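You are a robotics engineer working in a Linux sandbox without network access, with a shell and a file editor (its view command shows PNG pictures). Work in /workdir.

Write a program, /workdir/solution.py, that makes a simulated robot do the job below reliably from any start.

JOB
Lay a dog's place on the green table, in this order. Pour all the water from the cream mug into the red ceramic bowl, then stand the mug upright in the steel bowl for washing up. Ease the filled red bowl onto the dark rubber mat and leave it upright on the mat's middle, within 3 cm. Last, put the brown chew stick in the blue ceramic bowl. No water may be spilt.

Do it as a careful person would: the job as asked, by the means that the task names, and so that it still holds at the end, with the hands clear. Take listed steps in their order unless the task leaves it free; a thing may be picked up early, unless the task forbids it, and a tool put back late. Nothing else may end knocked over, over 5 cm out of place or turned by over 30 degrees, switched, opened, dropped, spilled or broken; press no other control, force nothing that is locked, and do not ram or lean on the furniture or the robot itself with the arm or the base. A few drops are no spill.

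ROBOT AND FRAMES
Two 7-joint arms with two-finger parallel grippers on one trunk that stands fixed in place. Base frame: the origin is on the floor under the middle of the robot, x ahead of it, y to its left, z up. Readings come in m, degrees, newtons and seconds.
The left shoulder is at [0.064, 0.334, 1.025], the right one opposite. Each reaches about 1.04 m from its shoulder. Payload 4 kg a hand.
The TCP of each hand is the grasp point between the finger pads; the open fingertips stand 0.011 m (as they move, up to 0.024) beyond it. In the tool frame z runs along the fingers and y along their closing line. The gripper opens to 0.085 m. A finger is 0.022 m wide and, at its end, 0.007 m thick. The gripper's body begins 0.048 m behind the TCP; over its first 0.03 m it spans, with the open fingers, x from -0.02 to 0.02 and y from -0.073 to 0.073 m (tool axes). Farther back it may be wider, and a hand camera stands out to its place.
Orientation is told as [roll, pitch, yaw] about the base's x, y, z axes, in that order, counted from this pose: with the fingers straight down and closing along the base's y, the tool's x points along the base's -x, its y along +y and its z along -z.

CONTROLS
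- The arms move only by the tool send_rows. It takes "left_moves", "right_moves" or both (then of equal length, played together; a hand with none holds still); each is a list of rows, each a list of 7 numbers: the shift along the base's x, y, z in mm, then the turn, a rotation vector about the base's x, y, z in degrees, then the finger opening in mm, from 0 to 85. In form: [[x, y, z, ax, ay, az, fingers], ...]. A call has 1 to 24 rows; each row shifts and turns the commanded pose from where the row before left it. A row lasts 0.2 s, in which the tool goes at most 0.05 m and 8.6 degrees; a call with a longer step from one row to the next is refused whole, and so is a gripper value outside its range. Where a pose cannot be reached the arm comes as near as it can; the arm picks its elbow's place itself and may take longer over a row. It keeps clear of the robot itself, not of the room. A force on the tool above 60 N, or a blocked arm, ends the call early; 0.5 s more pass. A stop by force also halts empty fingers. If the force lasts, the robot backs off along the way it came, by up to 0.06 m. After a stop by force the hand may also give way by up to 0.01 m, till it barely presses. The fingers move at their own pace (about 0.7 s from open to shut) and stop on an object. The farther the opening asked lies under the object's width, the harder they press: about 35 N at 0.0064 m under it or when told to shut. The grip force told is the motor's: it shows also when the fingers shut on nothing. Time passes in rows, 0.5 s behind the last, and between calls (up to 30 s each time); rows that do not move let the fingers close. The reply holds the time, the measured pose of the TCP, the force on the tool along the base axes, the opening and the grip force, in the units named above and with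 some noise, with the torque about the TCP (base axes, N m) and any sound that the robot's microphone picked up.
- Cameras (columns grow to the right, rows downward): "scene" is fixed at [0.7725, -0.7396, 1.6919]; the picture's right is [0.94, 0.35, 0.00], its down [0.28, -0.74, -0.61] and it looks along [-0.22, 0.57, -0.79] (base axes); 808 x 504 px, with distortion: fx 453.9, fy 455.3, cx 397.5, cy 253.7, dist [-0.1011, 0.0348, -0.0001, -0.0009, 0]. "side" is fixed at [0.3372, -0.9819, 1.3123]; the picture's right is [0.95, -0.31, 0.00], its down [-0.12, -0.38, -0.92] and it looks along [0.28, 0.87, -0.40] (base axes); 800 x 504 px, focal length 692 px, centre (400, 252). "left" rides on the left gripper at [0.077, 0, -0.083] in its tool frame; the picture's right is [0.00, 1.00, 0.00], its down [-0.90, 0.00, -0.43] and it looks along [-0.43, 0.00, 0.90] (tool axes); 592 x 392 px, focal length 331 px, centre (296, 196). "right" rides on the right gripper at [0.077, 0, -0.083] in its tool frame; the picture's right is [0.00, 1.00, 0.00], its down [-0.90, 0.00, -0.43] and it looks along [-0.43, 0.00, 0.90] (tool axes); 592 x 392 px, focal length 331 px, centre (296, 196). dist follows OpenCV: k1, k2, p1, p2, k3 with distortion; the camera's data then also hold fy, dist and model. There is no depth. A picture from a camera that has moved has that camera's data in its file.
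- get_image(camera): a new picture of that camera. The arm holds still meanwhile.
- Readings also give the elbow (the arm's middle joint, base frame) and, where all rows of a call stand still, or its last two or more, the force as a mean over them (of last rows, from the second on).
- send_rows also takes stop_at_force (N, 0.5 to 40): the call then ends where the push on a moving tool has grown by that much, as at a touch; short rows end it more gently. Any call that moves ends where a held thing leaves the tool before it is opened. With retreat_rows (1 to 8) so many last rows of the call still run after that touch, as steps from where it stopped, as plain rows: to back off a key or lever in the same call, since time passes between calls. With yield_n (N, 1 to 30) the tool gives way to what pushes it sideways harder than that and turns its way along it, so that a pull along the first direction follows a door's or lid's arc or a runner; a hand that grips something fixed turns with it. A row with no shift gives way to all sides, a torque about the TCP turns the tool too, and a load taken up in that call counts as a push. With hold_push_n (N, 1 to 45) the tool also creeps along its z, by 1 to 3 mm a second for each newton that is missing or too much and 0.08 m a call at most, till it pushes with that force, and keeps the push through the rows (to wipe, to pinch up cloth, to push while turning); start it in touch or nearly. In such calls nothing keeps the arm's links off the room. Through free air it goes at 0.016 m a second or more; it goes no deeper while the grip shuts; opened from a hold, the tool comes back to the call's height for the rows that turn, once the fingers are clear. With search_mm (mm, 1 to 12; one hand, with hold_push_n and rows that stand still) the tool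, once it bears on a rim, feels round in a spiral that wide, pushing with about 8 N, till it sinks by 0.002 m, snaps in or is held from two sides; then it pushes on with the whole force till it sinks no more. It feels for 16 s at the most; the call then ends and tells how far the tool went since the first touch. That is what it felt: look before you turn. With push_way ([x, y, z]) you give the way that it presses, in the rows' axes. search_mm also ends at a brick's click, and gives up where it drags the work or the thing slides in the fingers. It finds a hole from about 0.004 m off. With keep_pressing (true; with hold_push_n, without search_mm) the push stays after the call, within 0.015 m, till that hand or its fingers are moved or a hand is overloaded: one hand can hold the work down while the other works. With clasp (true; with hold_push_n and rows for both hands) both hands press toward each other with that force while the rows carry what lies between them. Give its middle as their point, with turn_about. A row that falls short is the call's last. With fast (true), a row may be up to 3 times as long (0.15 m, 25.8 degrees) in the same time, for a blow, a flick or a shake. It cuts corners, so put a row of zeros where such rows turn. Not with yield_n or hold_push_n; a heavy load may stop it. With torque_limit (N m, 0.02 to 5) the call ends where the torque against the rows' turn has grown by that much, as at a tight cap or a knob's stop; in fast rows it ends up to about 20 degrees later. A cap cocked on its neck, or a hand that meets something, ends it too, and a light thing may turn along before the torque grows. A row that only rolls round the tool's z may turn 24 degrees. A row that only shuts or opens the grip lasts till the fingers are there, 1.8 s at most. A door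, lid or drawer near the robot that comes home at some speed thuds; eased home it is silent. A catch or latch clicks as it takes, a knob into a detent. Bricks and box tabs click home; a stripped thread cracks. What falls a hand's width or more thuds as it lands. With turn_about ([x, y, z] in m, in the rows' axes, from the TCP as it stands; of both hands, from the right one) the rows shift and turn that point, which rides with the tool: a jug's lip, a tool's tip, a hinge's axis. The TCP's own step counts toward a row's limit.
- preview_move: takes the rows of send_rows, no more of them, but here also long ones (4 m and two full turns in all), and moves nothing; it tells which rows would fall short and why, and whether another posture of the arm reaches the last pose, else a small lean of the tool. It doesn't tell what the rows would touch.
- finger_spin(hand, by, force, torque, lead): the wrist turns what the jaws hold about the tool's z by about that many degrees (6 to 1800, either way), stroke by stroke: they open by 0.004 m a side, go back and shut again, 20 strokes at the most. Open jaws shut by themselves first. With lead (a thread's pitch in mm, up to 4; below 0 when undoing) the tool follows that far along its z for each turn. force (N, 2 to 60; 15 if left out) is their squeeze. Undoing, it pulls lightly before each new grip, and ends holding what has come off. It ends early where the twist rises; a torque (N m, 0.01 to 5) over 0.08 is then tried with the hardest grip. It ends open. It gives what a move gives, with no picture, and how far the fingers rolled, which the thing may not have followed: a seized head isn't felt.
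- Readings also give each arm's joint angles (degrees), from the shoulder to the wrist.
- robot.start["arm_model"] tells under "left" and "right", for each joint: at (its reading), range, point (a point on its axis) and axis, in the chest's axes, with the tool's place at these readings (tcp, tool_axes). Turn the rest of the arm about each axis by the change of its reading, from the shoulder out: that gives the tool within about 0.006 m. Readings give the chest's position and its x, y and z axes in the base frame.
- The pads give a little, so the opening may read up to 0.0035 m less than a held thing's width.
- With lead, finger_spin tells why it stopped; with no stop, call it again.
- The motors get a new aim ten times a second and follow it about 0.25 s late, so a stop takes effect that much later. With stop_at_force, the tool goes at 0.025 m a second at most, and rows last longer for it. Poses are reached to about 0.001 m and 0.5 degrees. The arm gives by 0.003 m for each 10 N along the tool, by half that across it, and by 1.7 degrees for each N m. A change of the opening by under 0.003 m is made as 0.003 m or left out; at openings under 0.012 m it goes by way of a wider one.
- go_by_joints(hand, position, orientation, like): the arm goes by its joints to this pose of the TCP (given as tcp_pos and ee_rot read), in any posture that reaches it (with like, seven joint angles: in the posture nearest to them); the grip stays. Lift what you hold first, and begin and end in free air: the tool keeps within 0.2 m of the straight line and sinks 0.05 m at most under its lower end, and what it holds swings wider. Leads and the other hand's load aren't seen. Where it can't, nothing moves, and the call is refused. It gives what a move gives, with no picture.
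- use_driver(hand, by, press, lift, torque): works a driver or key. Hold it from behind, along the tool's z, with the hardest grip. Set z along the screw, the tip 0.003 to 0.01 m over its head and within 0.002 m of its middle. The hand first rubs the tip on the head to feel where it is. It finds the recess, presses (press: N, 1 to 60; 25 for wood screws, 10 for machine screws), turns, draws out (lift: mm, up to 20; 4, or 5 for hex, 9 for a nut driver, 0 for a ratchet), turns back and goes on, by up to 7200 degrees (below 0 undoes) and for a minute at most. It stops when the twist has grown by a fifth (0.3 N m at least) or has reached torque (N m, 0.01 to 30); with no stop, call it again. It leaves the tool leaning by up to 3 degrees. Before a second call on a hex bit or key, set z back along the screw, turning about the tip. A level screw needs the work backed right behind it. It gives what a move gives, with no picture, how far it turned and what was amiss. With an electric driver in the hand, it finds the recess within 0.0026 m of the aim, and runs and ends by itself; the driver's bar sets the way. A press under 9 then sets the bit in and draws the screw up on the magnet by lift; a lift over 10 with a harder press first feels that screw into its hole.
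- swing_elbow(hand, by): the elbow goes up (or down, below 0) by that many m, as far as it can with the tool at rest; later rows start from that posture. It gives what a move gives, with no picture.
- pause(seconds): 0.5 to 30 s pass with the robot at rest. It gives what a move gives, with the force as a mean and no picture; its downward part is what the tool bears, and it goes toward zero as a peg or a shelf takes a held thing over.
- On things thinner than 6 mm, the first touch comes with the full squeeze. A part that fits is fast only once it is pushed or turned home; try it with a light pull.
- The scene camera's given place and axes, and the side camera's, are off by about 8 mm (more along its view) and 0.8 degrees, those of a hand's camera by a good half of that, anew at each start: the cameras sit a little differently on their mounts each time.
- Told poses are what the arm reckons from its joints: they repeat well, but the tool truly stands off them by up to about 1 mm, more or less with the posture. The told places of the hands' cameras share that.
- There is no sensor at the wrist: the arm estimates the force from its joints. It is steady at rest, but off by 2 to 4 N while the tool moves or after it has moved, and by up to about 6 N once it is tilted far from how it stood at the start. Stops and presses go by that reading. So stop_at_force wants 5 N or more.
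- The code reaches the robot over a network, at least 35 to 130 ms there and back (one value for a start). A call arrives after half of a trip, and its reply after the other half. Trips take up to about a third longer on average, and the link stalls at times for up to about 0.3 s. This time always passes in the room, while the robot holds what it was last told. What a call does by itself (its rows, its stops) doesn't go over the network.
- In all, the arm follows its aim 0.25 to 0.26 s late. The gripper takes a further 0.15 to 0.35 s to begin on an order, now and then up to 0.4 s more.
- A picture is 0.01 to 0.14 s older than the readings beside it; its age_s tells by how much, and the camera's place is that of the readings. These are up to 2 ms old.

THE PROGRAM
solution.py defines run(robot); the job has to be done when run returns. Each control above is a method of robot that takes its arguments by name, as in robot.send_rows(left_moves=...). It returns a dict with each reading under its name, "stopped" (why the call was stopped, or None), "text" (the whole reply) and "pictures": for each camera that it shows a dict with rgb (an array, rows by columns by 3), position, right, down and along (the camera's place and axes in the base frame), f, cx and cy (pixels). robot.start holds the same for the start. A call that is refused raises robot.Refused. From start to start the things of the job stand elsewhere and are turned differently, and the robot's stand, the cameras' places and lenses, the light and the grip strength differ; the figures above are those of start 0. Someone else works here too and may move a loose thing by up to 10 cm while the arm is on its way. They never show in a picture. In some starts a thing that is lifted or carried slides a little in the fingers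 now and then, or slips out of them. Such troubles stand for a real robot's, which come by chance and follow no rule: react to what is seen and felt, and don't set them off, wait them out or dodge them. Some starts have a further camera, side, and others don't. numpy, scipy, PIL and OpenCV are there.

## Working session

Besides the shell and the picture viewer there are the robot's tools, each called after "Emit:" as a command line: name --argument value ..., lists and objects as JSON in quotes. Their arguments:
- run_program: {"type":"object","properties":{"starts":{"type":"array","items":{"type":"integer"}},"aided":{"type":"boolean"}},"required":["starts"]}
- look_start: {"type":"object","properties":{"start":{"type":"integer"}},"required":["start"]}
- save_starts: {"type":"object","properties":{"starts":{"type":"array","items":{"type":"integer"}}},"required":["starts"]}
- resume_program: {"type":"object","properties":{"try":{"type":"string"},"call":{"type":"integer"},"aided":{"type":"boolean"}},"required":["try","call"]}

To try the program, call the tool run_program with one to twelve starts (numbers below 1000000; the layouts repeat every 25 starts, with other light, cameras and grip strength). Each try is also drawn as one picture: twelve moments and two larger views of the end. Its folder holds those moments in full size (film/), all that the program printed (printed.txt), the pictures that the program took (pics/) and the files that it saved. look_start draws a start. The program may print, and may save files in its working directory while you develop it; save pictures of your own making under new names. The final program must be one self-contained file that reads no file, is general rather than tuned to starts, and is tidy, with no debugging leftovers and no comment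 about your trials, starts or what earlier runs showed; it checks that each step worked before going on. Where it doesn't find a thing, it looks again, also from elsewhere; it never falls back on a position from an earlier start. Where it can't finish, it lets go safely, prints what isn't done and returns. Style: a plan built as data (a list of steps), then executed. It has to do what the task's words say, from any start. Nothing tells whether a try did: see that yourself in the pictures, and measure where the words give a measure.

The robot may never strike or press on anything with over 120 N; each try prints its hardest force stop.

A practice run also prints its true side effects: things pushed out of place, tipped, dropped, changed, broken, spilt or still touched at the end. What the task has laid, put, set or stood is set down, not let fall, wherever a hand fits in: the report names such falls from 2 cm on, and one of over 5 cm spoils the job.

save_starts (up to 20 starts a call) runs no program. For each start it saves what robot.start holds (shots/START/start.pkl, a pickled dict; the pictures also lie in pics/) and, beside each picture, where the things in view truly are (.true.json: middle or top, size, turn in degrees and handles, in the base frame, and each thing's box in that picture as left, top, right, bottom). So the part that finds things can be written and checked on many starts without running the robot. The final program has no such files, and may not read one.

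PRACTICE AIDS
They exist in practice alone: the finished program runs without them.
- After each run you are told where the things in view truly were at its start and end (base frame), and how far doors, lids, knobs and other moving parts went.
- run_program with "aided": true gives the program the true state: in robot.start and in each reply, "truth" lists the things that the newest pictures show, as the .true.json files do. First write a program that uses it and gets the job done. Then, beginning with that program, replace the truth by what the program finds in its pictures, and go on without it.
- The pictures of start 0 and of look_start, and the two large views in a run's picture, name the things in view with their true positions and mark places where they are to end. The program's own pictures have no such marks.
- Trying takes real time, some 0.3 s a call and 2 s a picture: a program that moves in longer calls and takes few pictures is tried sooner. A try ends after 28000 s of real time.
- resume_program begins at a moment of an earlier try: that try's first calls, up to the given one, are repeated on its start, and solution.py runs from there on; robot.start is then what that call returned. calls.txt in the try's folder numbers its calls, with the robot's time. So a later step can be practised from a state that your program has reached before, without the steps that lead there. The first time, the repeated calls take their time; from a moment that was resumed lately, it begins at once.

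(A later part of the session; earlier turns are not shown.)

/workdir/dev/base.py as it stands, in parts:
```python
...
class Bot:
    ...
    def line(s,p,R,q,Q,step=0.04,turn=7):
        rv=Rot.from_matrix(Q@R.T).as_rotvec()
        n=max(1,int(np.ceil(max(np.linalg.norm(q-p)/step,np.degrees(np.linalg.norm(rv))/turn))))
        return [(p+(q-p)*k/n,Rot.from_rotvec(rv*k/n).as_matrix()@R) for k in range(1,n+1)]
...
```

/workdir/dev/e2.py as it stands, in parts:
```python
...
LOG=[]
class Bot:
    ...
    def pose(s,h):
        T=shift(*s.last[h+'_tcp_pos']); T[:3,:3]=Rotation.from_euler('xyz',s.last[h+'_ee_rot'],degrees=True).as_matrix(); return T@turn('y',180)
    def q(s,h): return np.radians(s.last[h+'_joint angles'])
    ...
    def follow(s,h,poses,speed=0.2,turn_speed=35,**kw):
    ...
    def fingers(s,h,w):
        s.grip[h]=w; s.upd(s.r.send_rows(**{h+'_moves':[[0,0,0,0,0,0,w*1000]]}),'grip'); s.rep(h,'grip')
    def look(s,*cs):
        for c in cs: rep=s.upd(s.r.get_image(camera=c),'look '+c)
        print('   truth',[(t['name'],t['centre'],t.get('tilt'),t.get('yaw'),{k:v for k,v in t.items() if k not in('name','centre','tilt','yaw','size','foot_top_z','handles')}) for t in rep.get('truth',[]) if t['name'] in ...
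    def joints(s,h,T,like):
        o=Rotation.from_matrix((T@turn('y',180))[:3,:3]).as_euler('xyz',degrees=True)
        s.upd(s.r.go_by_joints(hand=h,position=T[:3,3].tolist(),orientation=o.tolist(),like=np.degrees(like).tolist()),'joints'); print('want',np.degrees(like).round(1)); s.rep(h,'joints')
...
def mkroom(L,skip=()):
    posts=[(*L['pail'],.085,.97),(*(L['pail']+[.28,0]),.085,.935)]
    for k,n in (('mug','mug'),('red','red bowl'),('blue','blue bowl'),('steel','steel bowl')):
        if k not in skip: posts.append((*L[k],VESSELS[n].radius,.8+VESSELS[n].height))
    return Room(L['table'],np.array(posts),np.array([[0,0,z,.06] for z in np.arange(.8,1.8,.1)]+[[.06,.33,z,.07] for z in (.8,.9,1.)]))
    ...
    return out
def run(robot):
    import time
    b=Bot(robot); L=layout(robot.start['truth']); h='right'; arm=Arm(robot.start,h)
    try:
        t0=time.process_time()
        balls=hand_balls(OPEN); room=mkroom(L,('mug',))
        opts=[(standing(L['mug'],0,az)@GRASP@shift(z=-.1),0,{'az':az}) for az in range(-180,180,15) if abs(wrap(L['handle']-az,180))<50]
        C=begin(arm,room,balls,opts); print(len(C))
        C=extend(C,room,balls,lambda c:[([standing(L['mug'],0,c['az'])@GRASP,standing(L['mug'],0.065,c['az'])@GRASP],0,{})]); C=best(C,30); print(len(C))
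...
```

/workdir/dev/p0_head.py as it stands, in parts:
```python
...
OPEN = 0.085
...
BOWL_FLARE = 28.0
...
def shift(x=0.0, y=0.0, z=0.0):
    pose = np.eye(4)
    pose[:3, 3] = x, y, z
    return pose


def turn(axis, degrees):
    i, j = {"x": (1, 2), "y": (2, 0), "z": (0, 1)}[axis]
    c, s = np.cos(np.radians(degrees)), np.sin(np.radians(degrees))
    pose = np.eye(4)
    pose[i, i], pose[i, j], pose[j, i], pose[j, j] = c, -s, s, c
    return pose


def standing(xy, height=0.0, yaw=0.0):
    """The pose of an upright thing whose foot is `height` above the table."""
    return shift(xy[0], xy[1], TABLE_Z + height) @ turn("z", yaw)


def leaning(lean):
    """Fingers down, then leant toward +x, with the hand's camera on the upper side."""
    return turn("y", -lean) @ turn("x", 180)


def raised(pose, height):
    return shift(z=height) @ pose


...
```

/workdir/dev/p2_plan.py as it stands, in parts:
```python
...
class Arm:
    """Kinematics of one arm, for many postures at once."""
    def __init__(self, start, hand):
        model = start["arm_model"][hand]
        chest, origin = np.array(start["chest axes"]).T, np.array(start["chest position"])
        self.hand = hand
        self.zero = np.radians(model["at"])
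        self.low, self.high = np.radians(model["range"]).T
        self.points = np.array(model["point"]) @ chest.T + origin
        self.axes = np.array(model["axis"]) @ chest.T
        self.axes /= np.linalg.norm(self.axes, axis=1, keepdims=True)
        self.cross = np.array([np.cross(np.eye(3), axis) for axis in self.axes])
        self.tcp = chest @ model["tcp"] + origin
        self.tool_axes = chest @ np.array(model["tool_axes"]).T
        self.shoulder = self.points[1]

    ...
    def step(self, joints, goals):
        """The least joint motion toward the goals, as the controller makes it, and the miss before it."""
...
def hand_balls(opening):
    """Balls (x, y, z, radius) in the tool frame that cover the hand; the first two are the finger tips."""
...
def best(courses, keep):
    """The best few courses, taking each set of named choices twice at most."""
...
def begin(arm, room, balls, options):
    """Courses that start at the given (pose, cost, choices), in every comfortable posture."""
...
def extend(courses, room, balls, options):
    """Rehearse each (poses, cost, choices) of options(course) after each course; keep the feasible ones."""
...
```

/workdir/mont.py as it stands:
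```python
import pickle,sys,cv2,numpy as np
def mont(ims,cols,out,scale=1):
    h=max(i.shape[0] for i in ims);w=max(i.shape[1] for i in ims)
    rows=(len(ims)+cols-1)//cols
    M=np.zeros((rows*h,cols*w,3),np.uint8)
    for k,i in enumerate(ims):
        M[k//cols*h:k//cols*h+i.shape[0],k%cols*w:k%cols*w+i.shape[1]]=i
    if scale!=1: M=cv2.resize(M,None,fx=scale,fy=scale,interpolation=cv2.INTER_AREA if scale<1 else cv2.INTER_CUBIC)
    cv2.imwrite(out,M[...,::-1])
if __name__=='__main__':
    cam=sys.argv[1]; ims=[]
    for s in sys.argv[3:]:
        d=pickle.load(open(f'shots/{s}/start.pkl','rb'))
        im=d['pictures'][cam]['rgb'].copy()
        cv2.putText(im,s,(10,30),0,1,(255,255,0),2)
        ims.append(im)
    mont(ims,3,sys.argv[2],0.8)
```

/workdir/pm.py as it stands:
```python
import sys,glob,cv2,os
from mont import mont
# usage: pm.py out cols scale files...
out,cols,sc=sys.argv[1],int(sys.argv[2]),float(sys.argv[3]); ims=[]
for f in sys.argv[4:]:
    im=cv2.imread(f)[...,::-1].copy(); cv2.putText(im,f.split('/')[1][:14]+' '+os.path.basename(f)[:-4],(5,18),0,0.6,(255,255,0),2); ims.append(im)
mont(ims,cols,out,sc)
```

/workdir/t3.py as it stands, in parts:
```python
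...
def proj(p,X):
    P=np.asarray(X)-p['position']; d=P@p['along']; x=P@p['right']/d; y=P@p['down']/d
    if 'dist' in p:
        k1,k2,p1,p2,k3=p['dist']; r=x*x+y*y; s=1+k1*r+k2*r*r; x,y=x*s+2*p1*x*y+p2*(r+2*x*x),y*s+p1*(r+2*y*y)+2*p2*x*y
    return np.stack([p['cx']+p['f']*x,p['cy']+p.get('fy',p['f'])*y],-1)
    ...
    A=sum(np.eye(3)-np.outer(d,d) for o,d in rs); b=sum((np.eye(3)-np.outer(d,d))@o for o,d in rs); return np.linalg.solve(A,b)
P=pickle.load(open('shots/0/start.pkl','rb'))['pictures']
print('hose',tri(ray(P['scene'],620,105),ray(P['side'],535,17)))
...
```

View /workdir/v/m1.png

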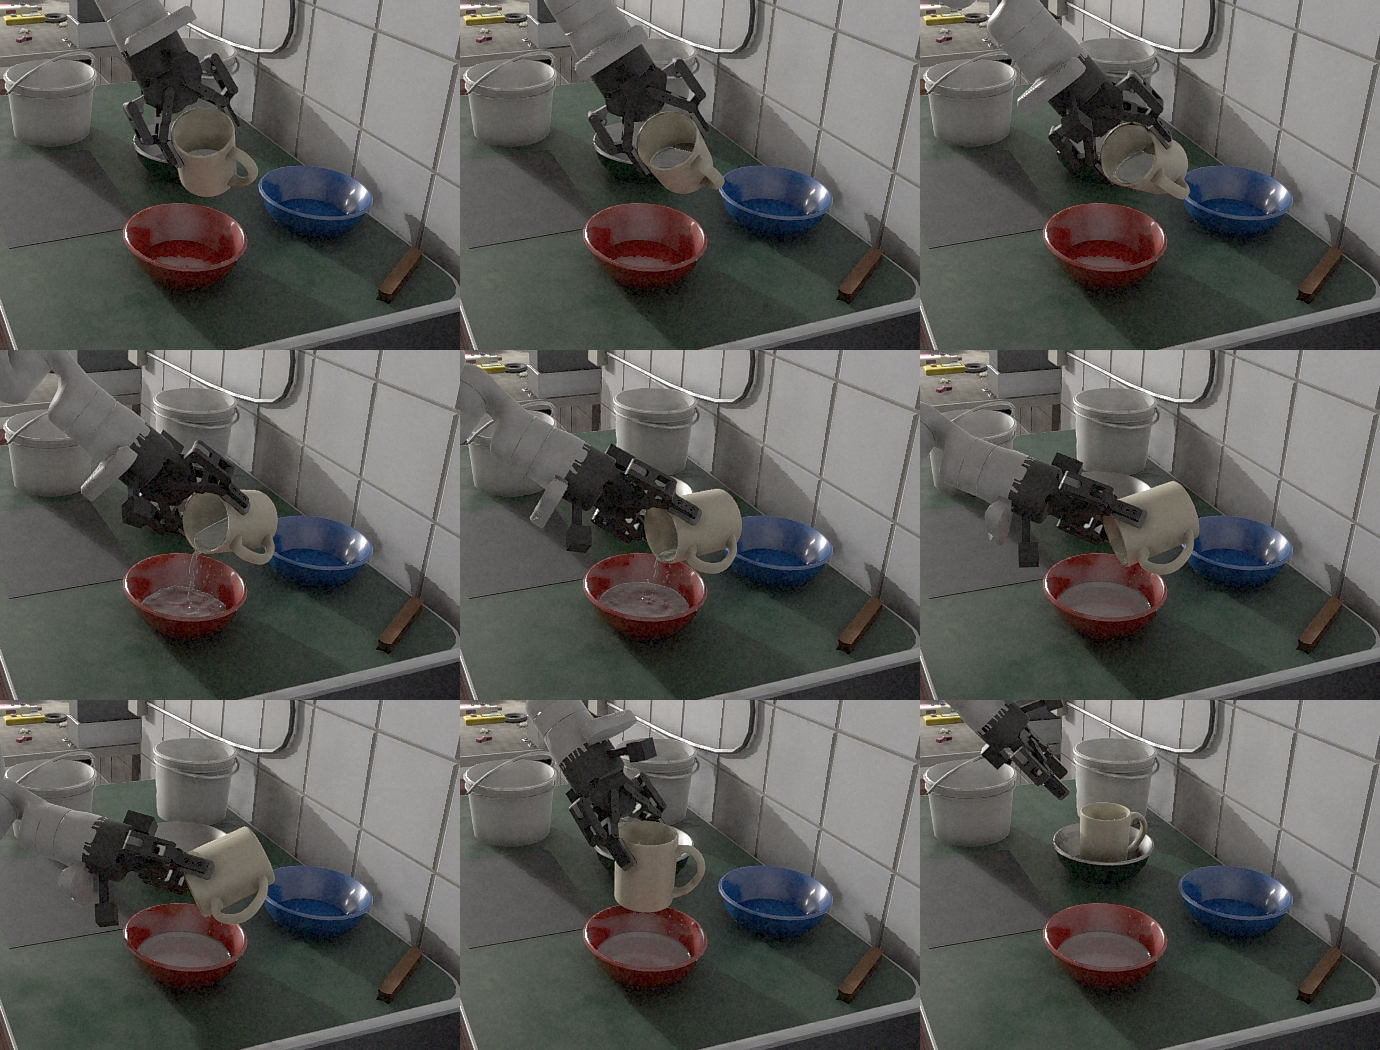

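```bash
cd /workdir; tail -5 runs/003_start0/calls.txt; python3 - <<'E'
import pickle
d=pickle.load(open('shots/0/start.pkl','rb'))
src=open('dev/e2.py').read(); head=src[:src.index('def run(robot)')]
open('dev/elib.py','w').write(head+'MODEL=%r\n'%{k:d[k] for k in ('arm_model','chest axes','chest position')})
E
cat > dev/e3.py <<'E'
def run(robot):
    b=Bot(robot); print(robot.start.keys()); h='right'; arm=Arm(MODEL,h)
    L=dict(mug=np.array([.78,-.055]),red=np.array([.67,-.305]),blue=np.array([.891,-.257]),steel=np.array([.78,-.055]),mat=np.array([.56,-.075]),pail=np.array([.615,.155]))
    c=L['pail']+[0.083,-0.21]; L['table']=np.array([c-[.2815,.42],c+[.2815,.42]])
    try:
        b.follow(h,[raised(b.pose(h),.1)])
        W=0.03; balls=hand_balls(W); room=mkroom(L,('red',))
        def grasp(side): return shift(-0.0735,0,0.045)@leaning(BOWL_FLARE)@shift(z=0.002)@turn('z',side)
        opts=[(standing(L['red'],0,az)@grasp(sd)@shift(z=-.08),0,{'az':az,'side':sd}) for az in range(-180,180,15) for sd in (-90,90)]
        C=begin(arm,room,balls,opts); print(len(C))
        C=extend(C,room,balls,lambda c:[([standing(L['red'],0,c['az'])@grasp(c['side']),standing(L['mat'],0.008,c['az']+dy)@grasp(c['side'])],abs(dy)/300+np.abs(c['posture']-b.q(h)).max()/20,{'dy':dy}) for dy in (-20,0,20)]); C=best(C,5)
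        for c in C: print(round(c.ease,2),round(c.cost,2),{k:v for k,v in c.choices.items() if np.isscalar(v)},np.degrees(c['posture']).round(0))
        c=C[0]; g=grasp(c['side'])
        up=raised(c['entry'],0.1); q=c['posture'][None]
        for i in range(10): q,_=arm.step(q,up[None])
        b.joints(h,up,q[0]); b.follow(h,[c['entry']]); b.look(h); b.fingers(h,W)
        G=standing(L['red'],0,c['az'])@g
        b.follow(h,[G],0.05); b.look(h,'side'); b.fingers(h,0); b.look(h,'side')
        b.follow(h,[raised(G,0.005)],0.02); b.look(h)
        b.follow(h,[raised(G,0.012)],0.02); b.look(h)
        b.follow(h,[raised(G,0.02)],0.02); b.look(h,'side')
        T=standing(L['mat'],0.002,c['az']+c['dy'])@g
        b.follow(h,[raised(T,0.018)],0.06); b.look(h,'side')
        b.follow(h,[raised(T,-0.003)],0.02,stop_at_force=8); b.look(h)
        b.fingers(h,W); b.follow(h,[b.pose(h)@shift(z=-.08)],0.06); b.look(h,'side')
        b.follow(h,[raised(b.pose(h),.1)])
        # stick
        L['red']=L['mat']; S=np.array([.912,-.417]); sy=-149; W=0.036; room=mkroom(L); balls=hand_balls(W)
        def sg(lean,roll): return shift(z=0.004)@turn('x',roll)@leaning(lean)@shift(z=-0.021)
        opts=[(standing(S,0,sy+f)@sg(l,r)@shift(z=-.08),abs(r)/50+abs(l)/300,{'az':sy+f,'lean':l,'roll':r}) for f in (0,180) for l in (-30,0,20,30,40,50) for r in (-15,0,15)]
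        C=begin(arm,room,balls,opts); print(len(C))
        C=extend(C,room,balls,lambda c:[([standing(S,0,c['az'])@sg(c['lean'],c['roll']),standing(S,0.07,c['az'])@sg(c['lean'],c['roll'])],0,{})])
        room=mkroom(L,('blue',))
        C=extend(C,room,balls,lambda c:[([standing(L['blue'],z,c['az']+dy)@sg(c['lean'],c['roll']) for z in (.07,.02)],abs(dy)/600,{'dy':dy}) for dy in range(-90,91,15)]); C=best(C,5)
        for c in C: print(round(c.ease,2),round(c.cost,2),{k:v for k,v in c.choices.items() if np.isscalar(v)},np.degrees(c['posture']).round(0))
        c=C[0]; g=sg(c['lean'],c['roll'])
        up=raised(c['entry'],0.1); q=c['posture'][None]
        for i in range(10): q,_=arm.step(q,up[None])
        b.joints(h,up,q[0]); b.follow(h,[c['entry']]); b.fingers(h,OPEN); b.look(h); b.fingers(h,W)
        G=standing(S,0,c['az'])@g
        b.follow(h,[raised(G,.005)],0.05); b.look(h,'side'); b.fingers(h,0); b.look(h,'side')
        b.follow(h,[raised(G,0.075)],0.08); b.look(h)
        T=standing(L['blue'],0.005,c['az']+c['dy'])@g
        b.follow(h,[raised(T,0.07)],0.15); b.look(h)
        b.follow(h,[raised(T,0.035)],0.08); b.follow(h,[raised(T,0.005)],0.02,stop_at_force=5); b.look(h,'side')
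        b.fingers(h,0.03); b.follow(h,[b.pose(h)@shift(z=-.08)],0.06); b.look(h,'side')
    finally:
        pickle.dump(LOG,open('log.pkl','wb'))
E
cat dev/p0_head.py dev/p2_plan.py dev/elib.py dev/e3.py > solution.py
```

```text
49 71.4 s send_rows
50 73.9 s send_rows
51 73.9 s get_image
52 74.0 s get_image
53 74.0 s get_image
```

Emit:
resume_program --try "003_start0" --call 50 --aided true

```text
start 0: the program ran to its end; ended at 139 s after 52 calls; force stops 0; side effects: none; picture: runs/004_start0/film.png
truly, at the start (base frame, m): mug middle [0.488, -0.396, 0.847], turned -39.0 degrees; dog bowl middle [0.67, -0.305, 0.822], turned 180.0 degrees; dog bowl middle [0.78, -0.055, 0.824], turned 180.0 degrees; counter mat middle [0.56, -0.075, 0.801], turned -90.0 degrees; chew stick middle [0.912, -0.417, 0.807], turned -149.0 degrees; dog bowl middle [0.891, -0.257, 0.822], turned 70.0 degrees; coat mask pail handle middle [0.629, 0.12, 0.937], turned to 42.3 degrees (shut -100.0, open 100.0); bath front flap middle [0.378, -0.591, 0.801], turned to -0.0 degrees (shut 0.0, open 88.0)
truly, at the end (base frame, m): mug middle [0.8, -0.055, 0.851], turned 2.0 degrees; dog bowl middle [0.566, -0.074, 0.824], turned -179.0 degrees; dog bowl middle [0.78, -0.055, 0.824], turned 180.0 degrees; counter mat middle [0.56, -0.075, 0.801], turned -90.0 degrees; chew stick middle [0.936, -0.373, 0.807], turned -154.0 degrees; dog bowl middle [0.888, -0.256, 0.822], turned 71.0 degrees; folding grooming table middle [0.698, -0.055, 0.4], turned 180.0 degrees; coat balm pail handle middle [0.921, 0.109, 0.904], turned to 100.0 degrees (shut -100.0, open 100.0); coat balm pail middle [0.895, 0.155, 0.865], turned -150.0 degrees; coat mask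 pail handle middle [0.629, 0.12, 0.937], turned to 42.3 degrees (shut -100.0, open 100.0)
truly, parts that move: coat mask pail handle turns from -100 (shut) to 100 (open) degrees: 42.3 at the start, 42.3 to 42.3 on the way, 42.3 at the end; bath front flap turns from 0 (shut) to 88 (open) degrees: -0 at the start, -0 to -0 on the way, -0 at the end; coat balm pail handle turns from -100 (shut) to 100 (open) degrees: 100 at the start, 100 to 100 on the way, 100 at the end
], 0, 180.0, {}), ('chew stick', [0.932, -0.365, 0.807], 1, -149.0, {}), ('dog bowl', [0.891, -0.257, 0.822], 0, 70.0, {})]
grip right t 126.1 [0.9006, -0.4181, 0.8262] J [-0.1, 67.6, 28.5, 44.8, -48.8, 44.2, -112.8] F [-0.1, 3.6, 2.1] [-0.3, 0.14, -0.31] 0.0 27.9 None []
   truth [('mug', [0.8, -0.055, 0.851], 0, 2.0, {}), ('dog bowl', [0.566, -0.074, 0.824], 0, -179.0, {}), ('dog bowl', [0.78, -0.055, 0.824], 0, 180.0, {}), ('chew stick', [0.936, -0.373, 0.807], 90, -154.0, {}), ('dog bowl', [0.891, -0.257, 0.822], 0, 70.0, {})]
move right t 128.3 [0.9009, -0.4183, 0.8969] J [-0.2, 63.7, 30.9, 40.3, -45.9, 51.8, -117.7] F [-0.6, 1.7, -0.6] [-0.14, -0.16, -0.15] 0.0 27.8 None []
   truth [('mug', [0.8, -0.055, 0.851], 0, 2.0, {}), ('dog bowl', [0.566, -0.074, 0.824], 0, -179.0, {}), ('dog bowl', [0.78, -0.055, 0.824], 0, 180.0, {}), ('chew stick', [0.936, -0.373, 0.807], 90, -154.0, {}), ('dog bowl', [0.891, -0.257, 0.822], 0, 70.0, {})]
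move right t 130.7 [0.8788, -0.2582, 0.8959] J [16.8, 59.4, 33.7, 52.0, -42.9, 44.2, -127.6] F [-1.2, 2.3, 2.6] [-0.23, -0.02, -0.2] 0.0 27.6 None []
   truth [('mug', [0.8, -0.055, 0.851], 0, 2.0, {}), ('dog bowl', [0.566, -0.074, 0.824], 0, -179.0, {}), ('dog bowl', [0.78, -0.055, 0.824], 0, 180.0, {}), ('chew stick', [0.936, -0.373, 0.807], 90, -154.0, {}), ('dog bowl', [0.891, -0.257, 0.822], 0, 70.0, {})]
move right t 132.5 [0.8791, -0.2577, 0.8616] J [16.5, 61.5, 32.2, 53.6, -44.1, 40.7, -126.3] F [-2.4, 2.4, 1.7] [-0.23, -0.17, -0.23] 0.0 28.2 None []
move right t 135.3 [0.8804, -0.2586, 0.8319] J [16.0, 63.5, 30.7, 54.5, -45.2, 37.6, -124.7] F [-1.2, 2.3, 2.6] [-0.27, 0.07, -0.21] 0.0 28.4 None []
   truth [('mug', [0.8, -0.055, 0.851], 0, 2.0, {}), ('dog bowl', [0.566, -0.074, 0.824], 0, -179.0, {}), ('dog bowl', [0.78, -0.055, 0.824], 0, 180.0, {}), ('chew stick', [0.936, -0.373, 0.807], 90, -154.0, {}), ('dog bowl', [0.891, -0.257, 0.822], 0, 70.0, {})]
grip right t 136.5 [0.8806, -0.2592, 0.8328] J [15.9, 63.5, 30.7, 54.3, -45.2, 37.9, -124.8] F [-0.1, 2.1, 4.3] [-0.23, 0.16, -0.22] 0.0297 0.1 None []
move right t 139.1 [0.8371, -0.2644, 0.8993] J [19.1, 53.3, 33.1, 65.2, -45.4, 38.8, -121.5] F [-1.4, 2.1, 2.8] [-0.27, 0.06, -0.24] 0.0299 0.0 None []
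   truth [('mug', [0.8, -0.055, 0.851], 0, 2.0, {}), ('dog bowl', [0.566, -0.074, 0.824], 0, -179.0, {}), ('dog bowl', [0.78, -0.055, 0.824], 0, 180.0, {}), ('chew stick', [0.936, -0.373, 0.807], 90, -154.0, {}), ('dog bowl', [0.888, -0.256, 0.822], 0, 71.0, {})]
```

```bash
cd /workdir; grep -E "^(move|grip|joints|want|tilt|time|[0-9]|dict)|truth" runs/004_start0/printed.txt | sed -e "s/('mug'[^)]*), //; s/('dog bowl', \[0.78[^)]*), //; s/('dog bowl', \[0.891[^)]*)//; s/, {}//g" | cut -c1-190 | head -52; python3 pm.py v/m1.png 4 0.75 $(ls runs/004_start0/pics/*_right.png | head -12)
```

```text
dict_keys(['stopped', 'text', 't', 'left_tcp_pos', 'left_ee_rot', 'left_wrist_force', 'left_moment', 'left_opening', 'left_gripper_force', 'left_joint angles', 'left_elbow', 'right_tcp_pos',
move right t 75.7 [0.713, -0.0303, 1.0484] J [20.9, 48.0, -44.2, 61.3, -102.9, -76.3, 91.8] F [-2.3, 2.4, 1.7] [-0.05, -0.05, -0.22] 0.0851 0.1 None []
253
1.0 0.06 {'az': 0, 'side': 90, 'dy': 0} [ -38.   34.  -60.  116. -109.  -35.   22.]
1.0 0.06 {'az': 75, 'side': 90, 'dy': 0} [ -50.   70.  -83.   67. -135.  -77.  151.]
1.0 0.06 {'az': -15, 'side': 90, 'dy': 0} [   4.   23.  -14.  114. -133.  -26.   20.]
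1.0 0.06 {'az': 15, 'side': 90, 'dy': 0} [ -52.   40.  -69.  115. -114.  -34.   51.]
1.0 0.07 {'az': 60, 'side': 90, 'dy': 0} [ -57.   64.  -80.   84. -136.  -62.  133.]
want [ -48.2   27.2  -73.6  106.3 -130.1  -46.5   43.3]
joints right t 80.0 [0.5595, -0.3049, 1.014] J [-47.9, 26.6, -72.7, 106.4, -130.8, -46.0, 43.9] F [-2.6, 1.9, -0.1] [-0.08, -0.41, -0.18] 0.0851 0.1 None []
move right t 81.7 [0.5601, -0.305, 0.9138] J [-36.3, 31.8, -56.6, 116.4, -111.4, -32.8, 24.2] F [-0.2, 2.4, 2.2] [-0.2, 0.05, -0.23] 0.0851 0.0 None []
   truth [('dog bowl', [0.67, -0.305, 0.822], 0, 180.0), ('chew stick', [0.912, -0.417, 0.807], 0, -149.0), ]
grip right t 83.3 [0.5601, -0.3053, 0.9134] J [-36.3, 31.9, -56.6, 116.4, -111.4, -32.8, 24.2] F [-0.4, 2.5, 2.1] [-0.2, 0.09, -0.28] 0.0304 0.1 None []
move right t 86.1 [0.5978, -0.3044, 0.8436] J [-26.7, 41.1, -44.6, 114.1, -94.4, -28.7, 10.1] F [-2.4, 0.1, 1.6] [-0.01, -0.44, 0.02] 0.0304 0.1 None []
   truth [('dog bowl', [0.67, -0.305, 0.822], 0, 180.0), ('chew stick', [0.912, -0.417, 0.807], 0, -149.0), ]
grip right t 88.3 [0.5973, -0.3045, 0.8437] J [-26.9, 41.2, -45.1, 113.5, -96.3, -29.3, 12.1] F [-0.7, -0.3, -0.1] [0.12, 0.22, 0.02] 0.0055 34.5 None []
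   truth [('dog bowl', [0.674, -0.304, 0.835], 11, -179.0), ('chew stick', [0.912, -0.417, 0.807], 0, -149.0), ]
move right t 90.1 [0.597, -0.3057, 0.8491] J [-26.7, 40.0, -44.3, 114.9, -93.0, -28.1, 8.6] F [-0.7, 1.5, -4.8] [-0.27, 0.18, -0.08] 0.0055 34.3 None []
   truth [('dog bowl', [0.673, -0.305, 0.843], 12, -179.0), ('chew stick', [0.912, -0.417, 0.807], 0, -149.0), ]
move right t 92.5 [0.5974, -0.3048, 0.8536] J [-28.3, 40.5, -46.9, 113.7, -96.9, -29.7, 13.4] F [-1.1, 1.8, -3.7] [-0.11, 0.31, -0.1] 0.0055 34.7 None []
   truth [('dog bowl', [0.674, -0.303, 0.846], 11, -178.0), ('chew stick', [0.912, -0.417, 0.807], 0, -149.0), ]
move right t 94.3 [0.5984, -0.3048, 0.8634] J [-29.1, 39.8, -48.3, 112.9, -100.5, -30.7, 16.4] F [0.0, 0.7, -3.3] [0.02, 0.39, -0.07] 0.0055 34.2 None []
   truth [('dog bowl', [0.674, -0.303, 0.855], 11, -179.0), ('chew stick', [0.912, -0.417, 0.807], 0, -149.0), ]
move right t 97.8 [0.5427, -0.1899, 0.8639] J [-10.8, 36.4, -47.1, 118.2, -96.6, -36.7, -6.0] F [-1.8, 0.9, -5.6] [0.06, 0.01, -0.05] 0.0055 34.1 None []
move right t 101.1 [0.488, -0.076, 0.8629] J [8.1, 39.1, -49.6, 115.9, -98.4, -48.7, -20.7] F [-2.8, 1.6, -3.1] [-0.14, 0.08, -0.07] 0.0055 33.8 None []
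   truth [('dog bowl', [0.564, -0.075, 0.856], 12, -179.0), ('chew stick', [0.912, -0.417, 0.807], 0, -149.0), ]
move right t 103.6 [0.4879, -0.0754, 0.8423] J [9.7, 41.4, -47.5, 116.6, -94.8, -48.1, -24.5] F [-1.4, 0.3, -3.6] [0.02, 0.14, -0.02] 0.0055 34.3 None []
   truth [('dog bowl', [0.563, -0.074, 0.835], 11, -179.0), ('chew stick', [0.912, -0.417, 0.807], 0, -149.0), ]
grip right t 105.7 [0.488, -0.0749, 0.843] J [9.7, 41.4, -47.5, 116.5, -95.0, -48.1, -24.3] F [-2.0, 1.6, -0.3] [-0.13, -0.25, -0.15] 0.0299 0.0 None []
move right t 108.3 [0.4497, -0.0745, 0.9125] J [7.1, 30.9, -54.6, 117.0, -109.5, -50.8, -15.3] F [-2.0, -0.1, 1.9] [0.08, -0.18, -0.1] 0.0299 0.0 None []
   truth [('dog bowl', [0.566, -0.074, 0.824], 0, -179.0), ('chew stick', [0.912, -0.417, 0.807], 0, -149.0), ]
move right t 110.1 [0.4504, -0.0752, 1.0137] J [-2.9, 22.5, -65.4, 106.8, -126.4, -59.4, 4.5] F [-0.4, 1.7, 0.3] [-0.14, -0.14, -0.22] 0.0299 0.1 None []
78
1.0 0.4 {'az': -149, 'lean': -30, 'roll': 15, 'dy': 0} [   1.   57.   28.   57.  -48.   44. -108.]
1.0 0.4 {'az': -149, 'lean': -30, 'roll': 15, 'dy': 0} [   9.   62.   52.   57.  -71.   54. -101.]
1.0 0.4 {'az': 31, 'lean': 30, 'roll': -15, 'dy': 0} [  9.  62.  51.  57. -70.  54.  79.]
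1.0 0.4 {'az': 31, 'lean': 30, 'roll': -15, 'dy': 0} [  -1.   56.   23.   57.  137.  -43. -111.]
1.0 0.43 {'az': -149, 'lean': -30, 'roll': 15, 'dy': -15} [   1.   57.   28.   57.  -48.   44. -108.]
want [   0.9   52.7   32.    47.4  -43.6   56.6 -116.4]
joints right t 117.4 [0.857, -0.4234, 0.9882] J [0.4, 52.4, 30.7, 47.7, -42.8, 56.1, -116.4] F [-1.0, 1.1, 1.3] [-0.01, -0.14, -0.14] 0.0299 0.0 None []
move right t 119.1 [0.8574, -0.4241, 0.8887] J [1.0, 57.2, 28.5, 56.4, -48.2, 44.8, -108.5] F [-1.9, 1.0, 0.9] [0.04, -0.22, -0.03] 0.0299 0.1 None []
grip right t 120.5 [0.8573, -0.424, 0.889] J [1.0, 57.2, 28.5, 56.4, -48.2, 44.8, -108.5] F [-2.0, 1.0, 0.3] [0.01, -0.22, -0.03] 0.0851 0.0 None []
   truth [('dog bowl', [0.566, -0.074, 0.824], 0, -179.0), ('chew stick', [0.912, -0.417, 0.807], 0, -149.0), ]
grip right t 122.1 [0.8573, -0.4241, 0.889] J [1.0, 57.2, 28.5, 56.4, -48.2, 44.8, -108.5] F [-1.9, 1.0, 0.3] [0.03, -0.23, -0.03] 0.0363 0.0 None []
move right t 124.8 [0.9013, -0.4189, 0.8382] J [-0.4, 66.9, 28.6, 44.2, -48.7, 45.1, -113.2] F [-4.4, 0.9, 11.4] [0.19, 0.0, 0.01] 0.0363 0.5 None []
   truth [('dog bowl', [0.566, -0.074, 0.824], 0, -179.0), ('chew stick', [0.932, -0.365, 0.807], 1, -149.0), ]
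grip right t 126.1 [0.9006, -0.4181, 0.8262] J [-0.1, 67.6, 28.5, 44.8, -48.8, 44.2, -112.8] F [-0.1, 3.6, 2.1] [-0.3, 0.14, -0.31] 0.0 27.9 None []
   truth [('dog bowl', [0.566, -0.074, 0.824], 0, -179.0), ('chew stick', [0.936, -0.373, 0.807], 90, -154.0), ]
move right t 128.3 [0.9009, -0.4183, 0.8969] J [-0.2, 63.7, 30.9, 40.3, -45.9, 51.8, -117.7] F [-0.6, 1.7, -0.6] [-0.14, -0.16, -0.15] 0.0 27.8 None []
   truth [('dog bowl', [0.566, -0.074, 0.824], 0, -179.0), ('chew stick', [0.936, -0.373, 0.807], 90, -154.0), ]
move right t 130.7 [0.8788, -0.2582, 0.8959] J [16.8, 59.4, 33.7, 52.0, -42.9, 44.2, -127.6] F [-1.2, 2.3, 2.6] [-0.23, -0.02, -0.2] 0.0 27.6 None []
   truth [('dog bowl', [0.566, -0.074, 0.824], 0, -179.0), ('chew stick', [0.936, -0.373, 0.807], 90, -154.0), ]
```

View /workdir/v/m1.png

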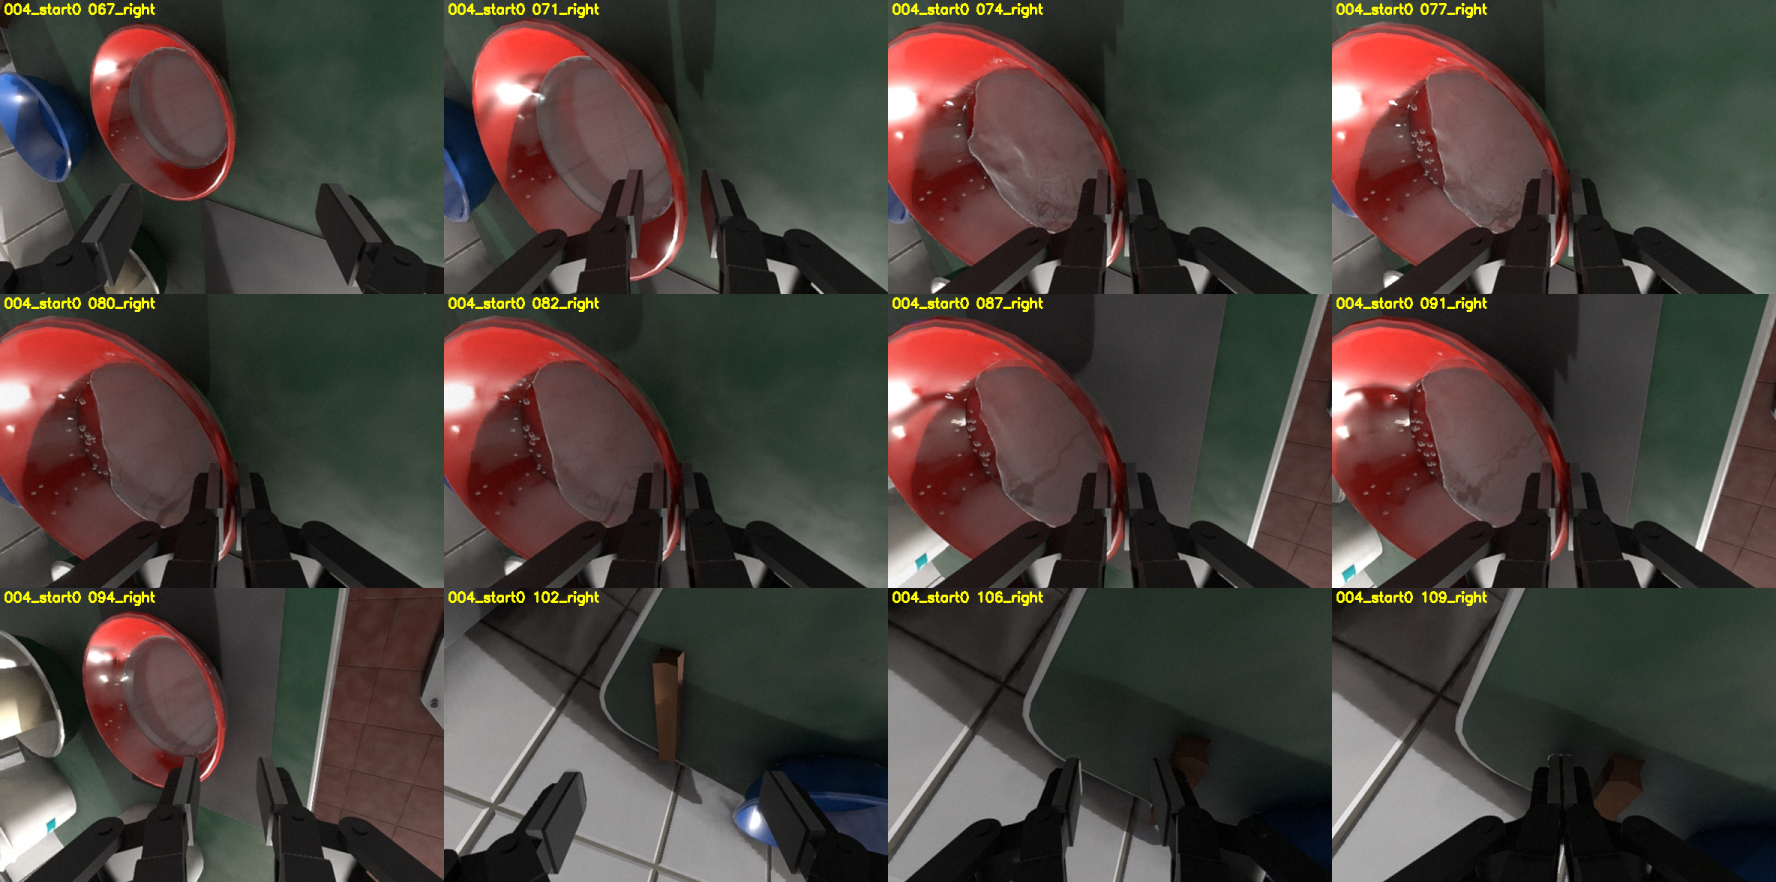

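```bash
cd /workdir; cat > lay.py <<'E'
import json,glob,numpy as np
def layout(s):
    th={}
    for f in sorted(glob.glob(f'/workdir/shots/{s%25}/pics/*.true.json')):
        for t in json.load(open(f))['things']: th[(t['name'],tuple(t['centre']))]=t
    return fromtruth(list(th.values()))
def fromtruth(T):
    o={}
    for t in T:
        c=np.array(t['centre'][:2]); y=t.get('yaw',0)
        if t['name']=='mug': o['mug']=np.r_[c-0.019*np.array([np.cos(np.radians(y)),np.sin(np.radians(y))]),y]
        if t['name']=='counter mat': o['mat']=np.r_[c,y]
        if t['name']=='chew stick': o['stick']=np.r_[c,y]
        if t['name']=='dog bowl' and t['size'][0]>0.155: o['steel bowl']=np.r_[c,0]
        if t['name']=='coat mask pail handle': o['pail']=np.r_[t['pivot'][:2],0]
    B=sorted([t for t in T if t['name']=='dog bowl' and t['size'][0]<0.155],key=lambda t:t['centre'][0])
    if len(B)==2: o['red bowl']=np.r_[B[0]['centre'][:2],0]; o['blue bowl']=np.r_[B[1]['centre'][:2],0]
    return o
E
cat > t4.py <<'E'
exec(open('t3.py').read().split('def plane')[0])
from lay import layout
import matplotlib
E
python3 t4.py 2>&1 | tail -1
cat > t4.py <<'E'
exec(open('t3.py').read().split('def plane')[0])
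from lay import layout
rng=np.random.default_rng(0)
W=600; col={'mug':(255,255,0),'red bowl':(255,0,0),'blue bowl':(0,100,255),'steel bowl':(200,200,200),'mat':(255,0,255),'stick':(255,140,0),'table':(0,255,0),'floor':(0,255,255)}
out=[]
for cams in (('left','right'),('scene',)):
  A=np.zeros((W,W,3),'u1'); B=A.copy()
  for s in range(20):
    d=pickle.load(open(f'shots/{s}/start.pkl','rb')); L=layout(s)
    for c in cams:
        p=d['pictures'][c]; im=cv2.GaussianBlur(p['rgb'].astype('f4'),(0,0),1)
        def disc(c,r,z,n=60):
            a=rng.uniform(0,6.28,n); rr=r*np.sqrt(rng.uniform(0,1,n)); return np.c_[c[0]+rr*np.cos(a),c[1]+rr*np.sin(a),np.full(n,z)]
        pts={'mug':disc(L['mug'],.028,.894),'red bowl':disc(L['red bowl'],.06,.845),'blue bowl':disc(L['blue bowl'],.06,.845),'steel bowl':disc(L['steel bowl'],.06,.845),'mat':disc(L['mat'],.07,.8),
             'table':np.r_[disc(L['red bowl'][:2]+[-.1,.09],.005,.8,10),disc(L['steel bowl'][:2]+[.15,0],.02,.8,20),disc(L['red bowl'][:2]+[.13,-.1],.02,.8,20),disc(L['mat'][:2]+[-.06,.2],.02,.8,20)],'floor':disc((.45,-.1),.1,0,20)}
        # stick: the most orange pixels near it
        uv=proj(p,disc(L['stick'],.05,.808,600)).astype(int); ok=(uv[:,0]>0)&(uv[:,0]<im.shape[1])&(uv[:,1]>0)&(uv[:,1]<im.shape[0]); v=im[uv[ok,1],uv[ok,0]]; v=v[np.argsort(-(v[:,0]+4)/(v[:,1]+4))[:70]]; vals={'stick':v[(v[:,0]>v[:,1]*1.1)]}
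        for k,P in pts.items():
            uv=proj(p,P).astype(int); ok=(uv[:,0]>0)&(uv[:,0]<im.shape[1])&(uv[:,1]>0)&(uv[:,1]<im.shape[0])
            if c!='scene': ok&=~((uv[:,1]>225)&(np.abs(uv[:,0]-296)>90))
            vals[k]=im[uv[ok,1],uv[ok,0]]
        for k,v in vals.items():
            l=np.log(v+4)
            for r,g,b in l:
                cv2.circle(A,(int(200+(r-g)*250),int(350-(b-g)*350)),1,col[k],-1)
                cv2.circle(B,(int(200+(r-g)*250),int(600-(max(r,g,b)-2)*160)),1,col[k],-1)
  for t in np.arange(-1,2,.2):
    cv2.line(A,(int(200+t*250),0),(int(200+t*250),600),(60,60,60)); cv2.line(B,(int(200+t*250),0),(int(200+t*250),600),(60,60,60)); cv2.line(A,(0,int(350-t*350)),(600,int(350-t*350)),(60,60,60))
  cv2.drawMarker(A,(200,350),(255,255,255)); out.append(np.hstack([A,B]))
cv2.imwrite('v/m1.png',np.vstack(out)[...,::-1])
E
python3 t4.py
```

```text
ModuleNotFoundError: No module named 'matplotlib'
```

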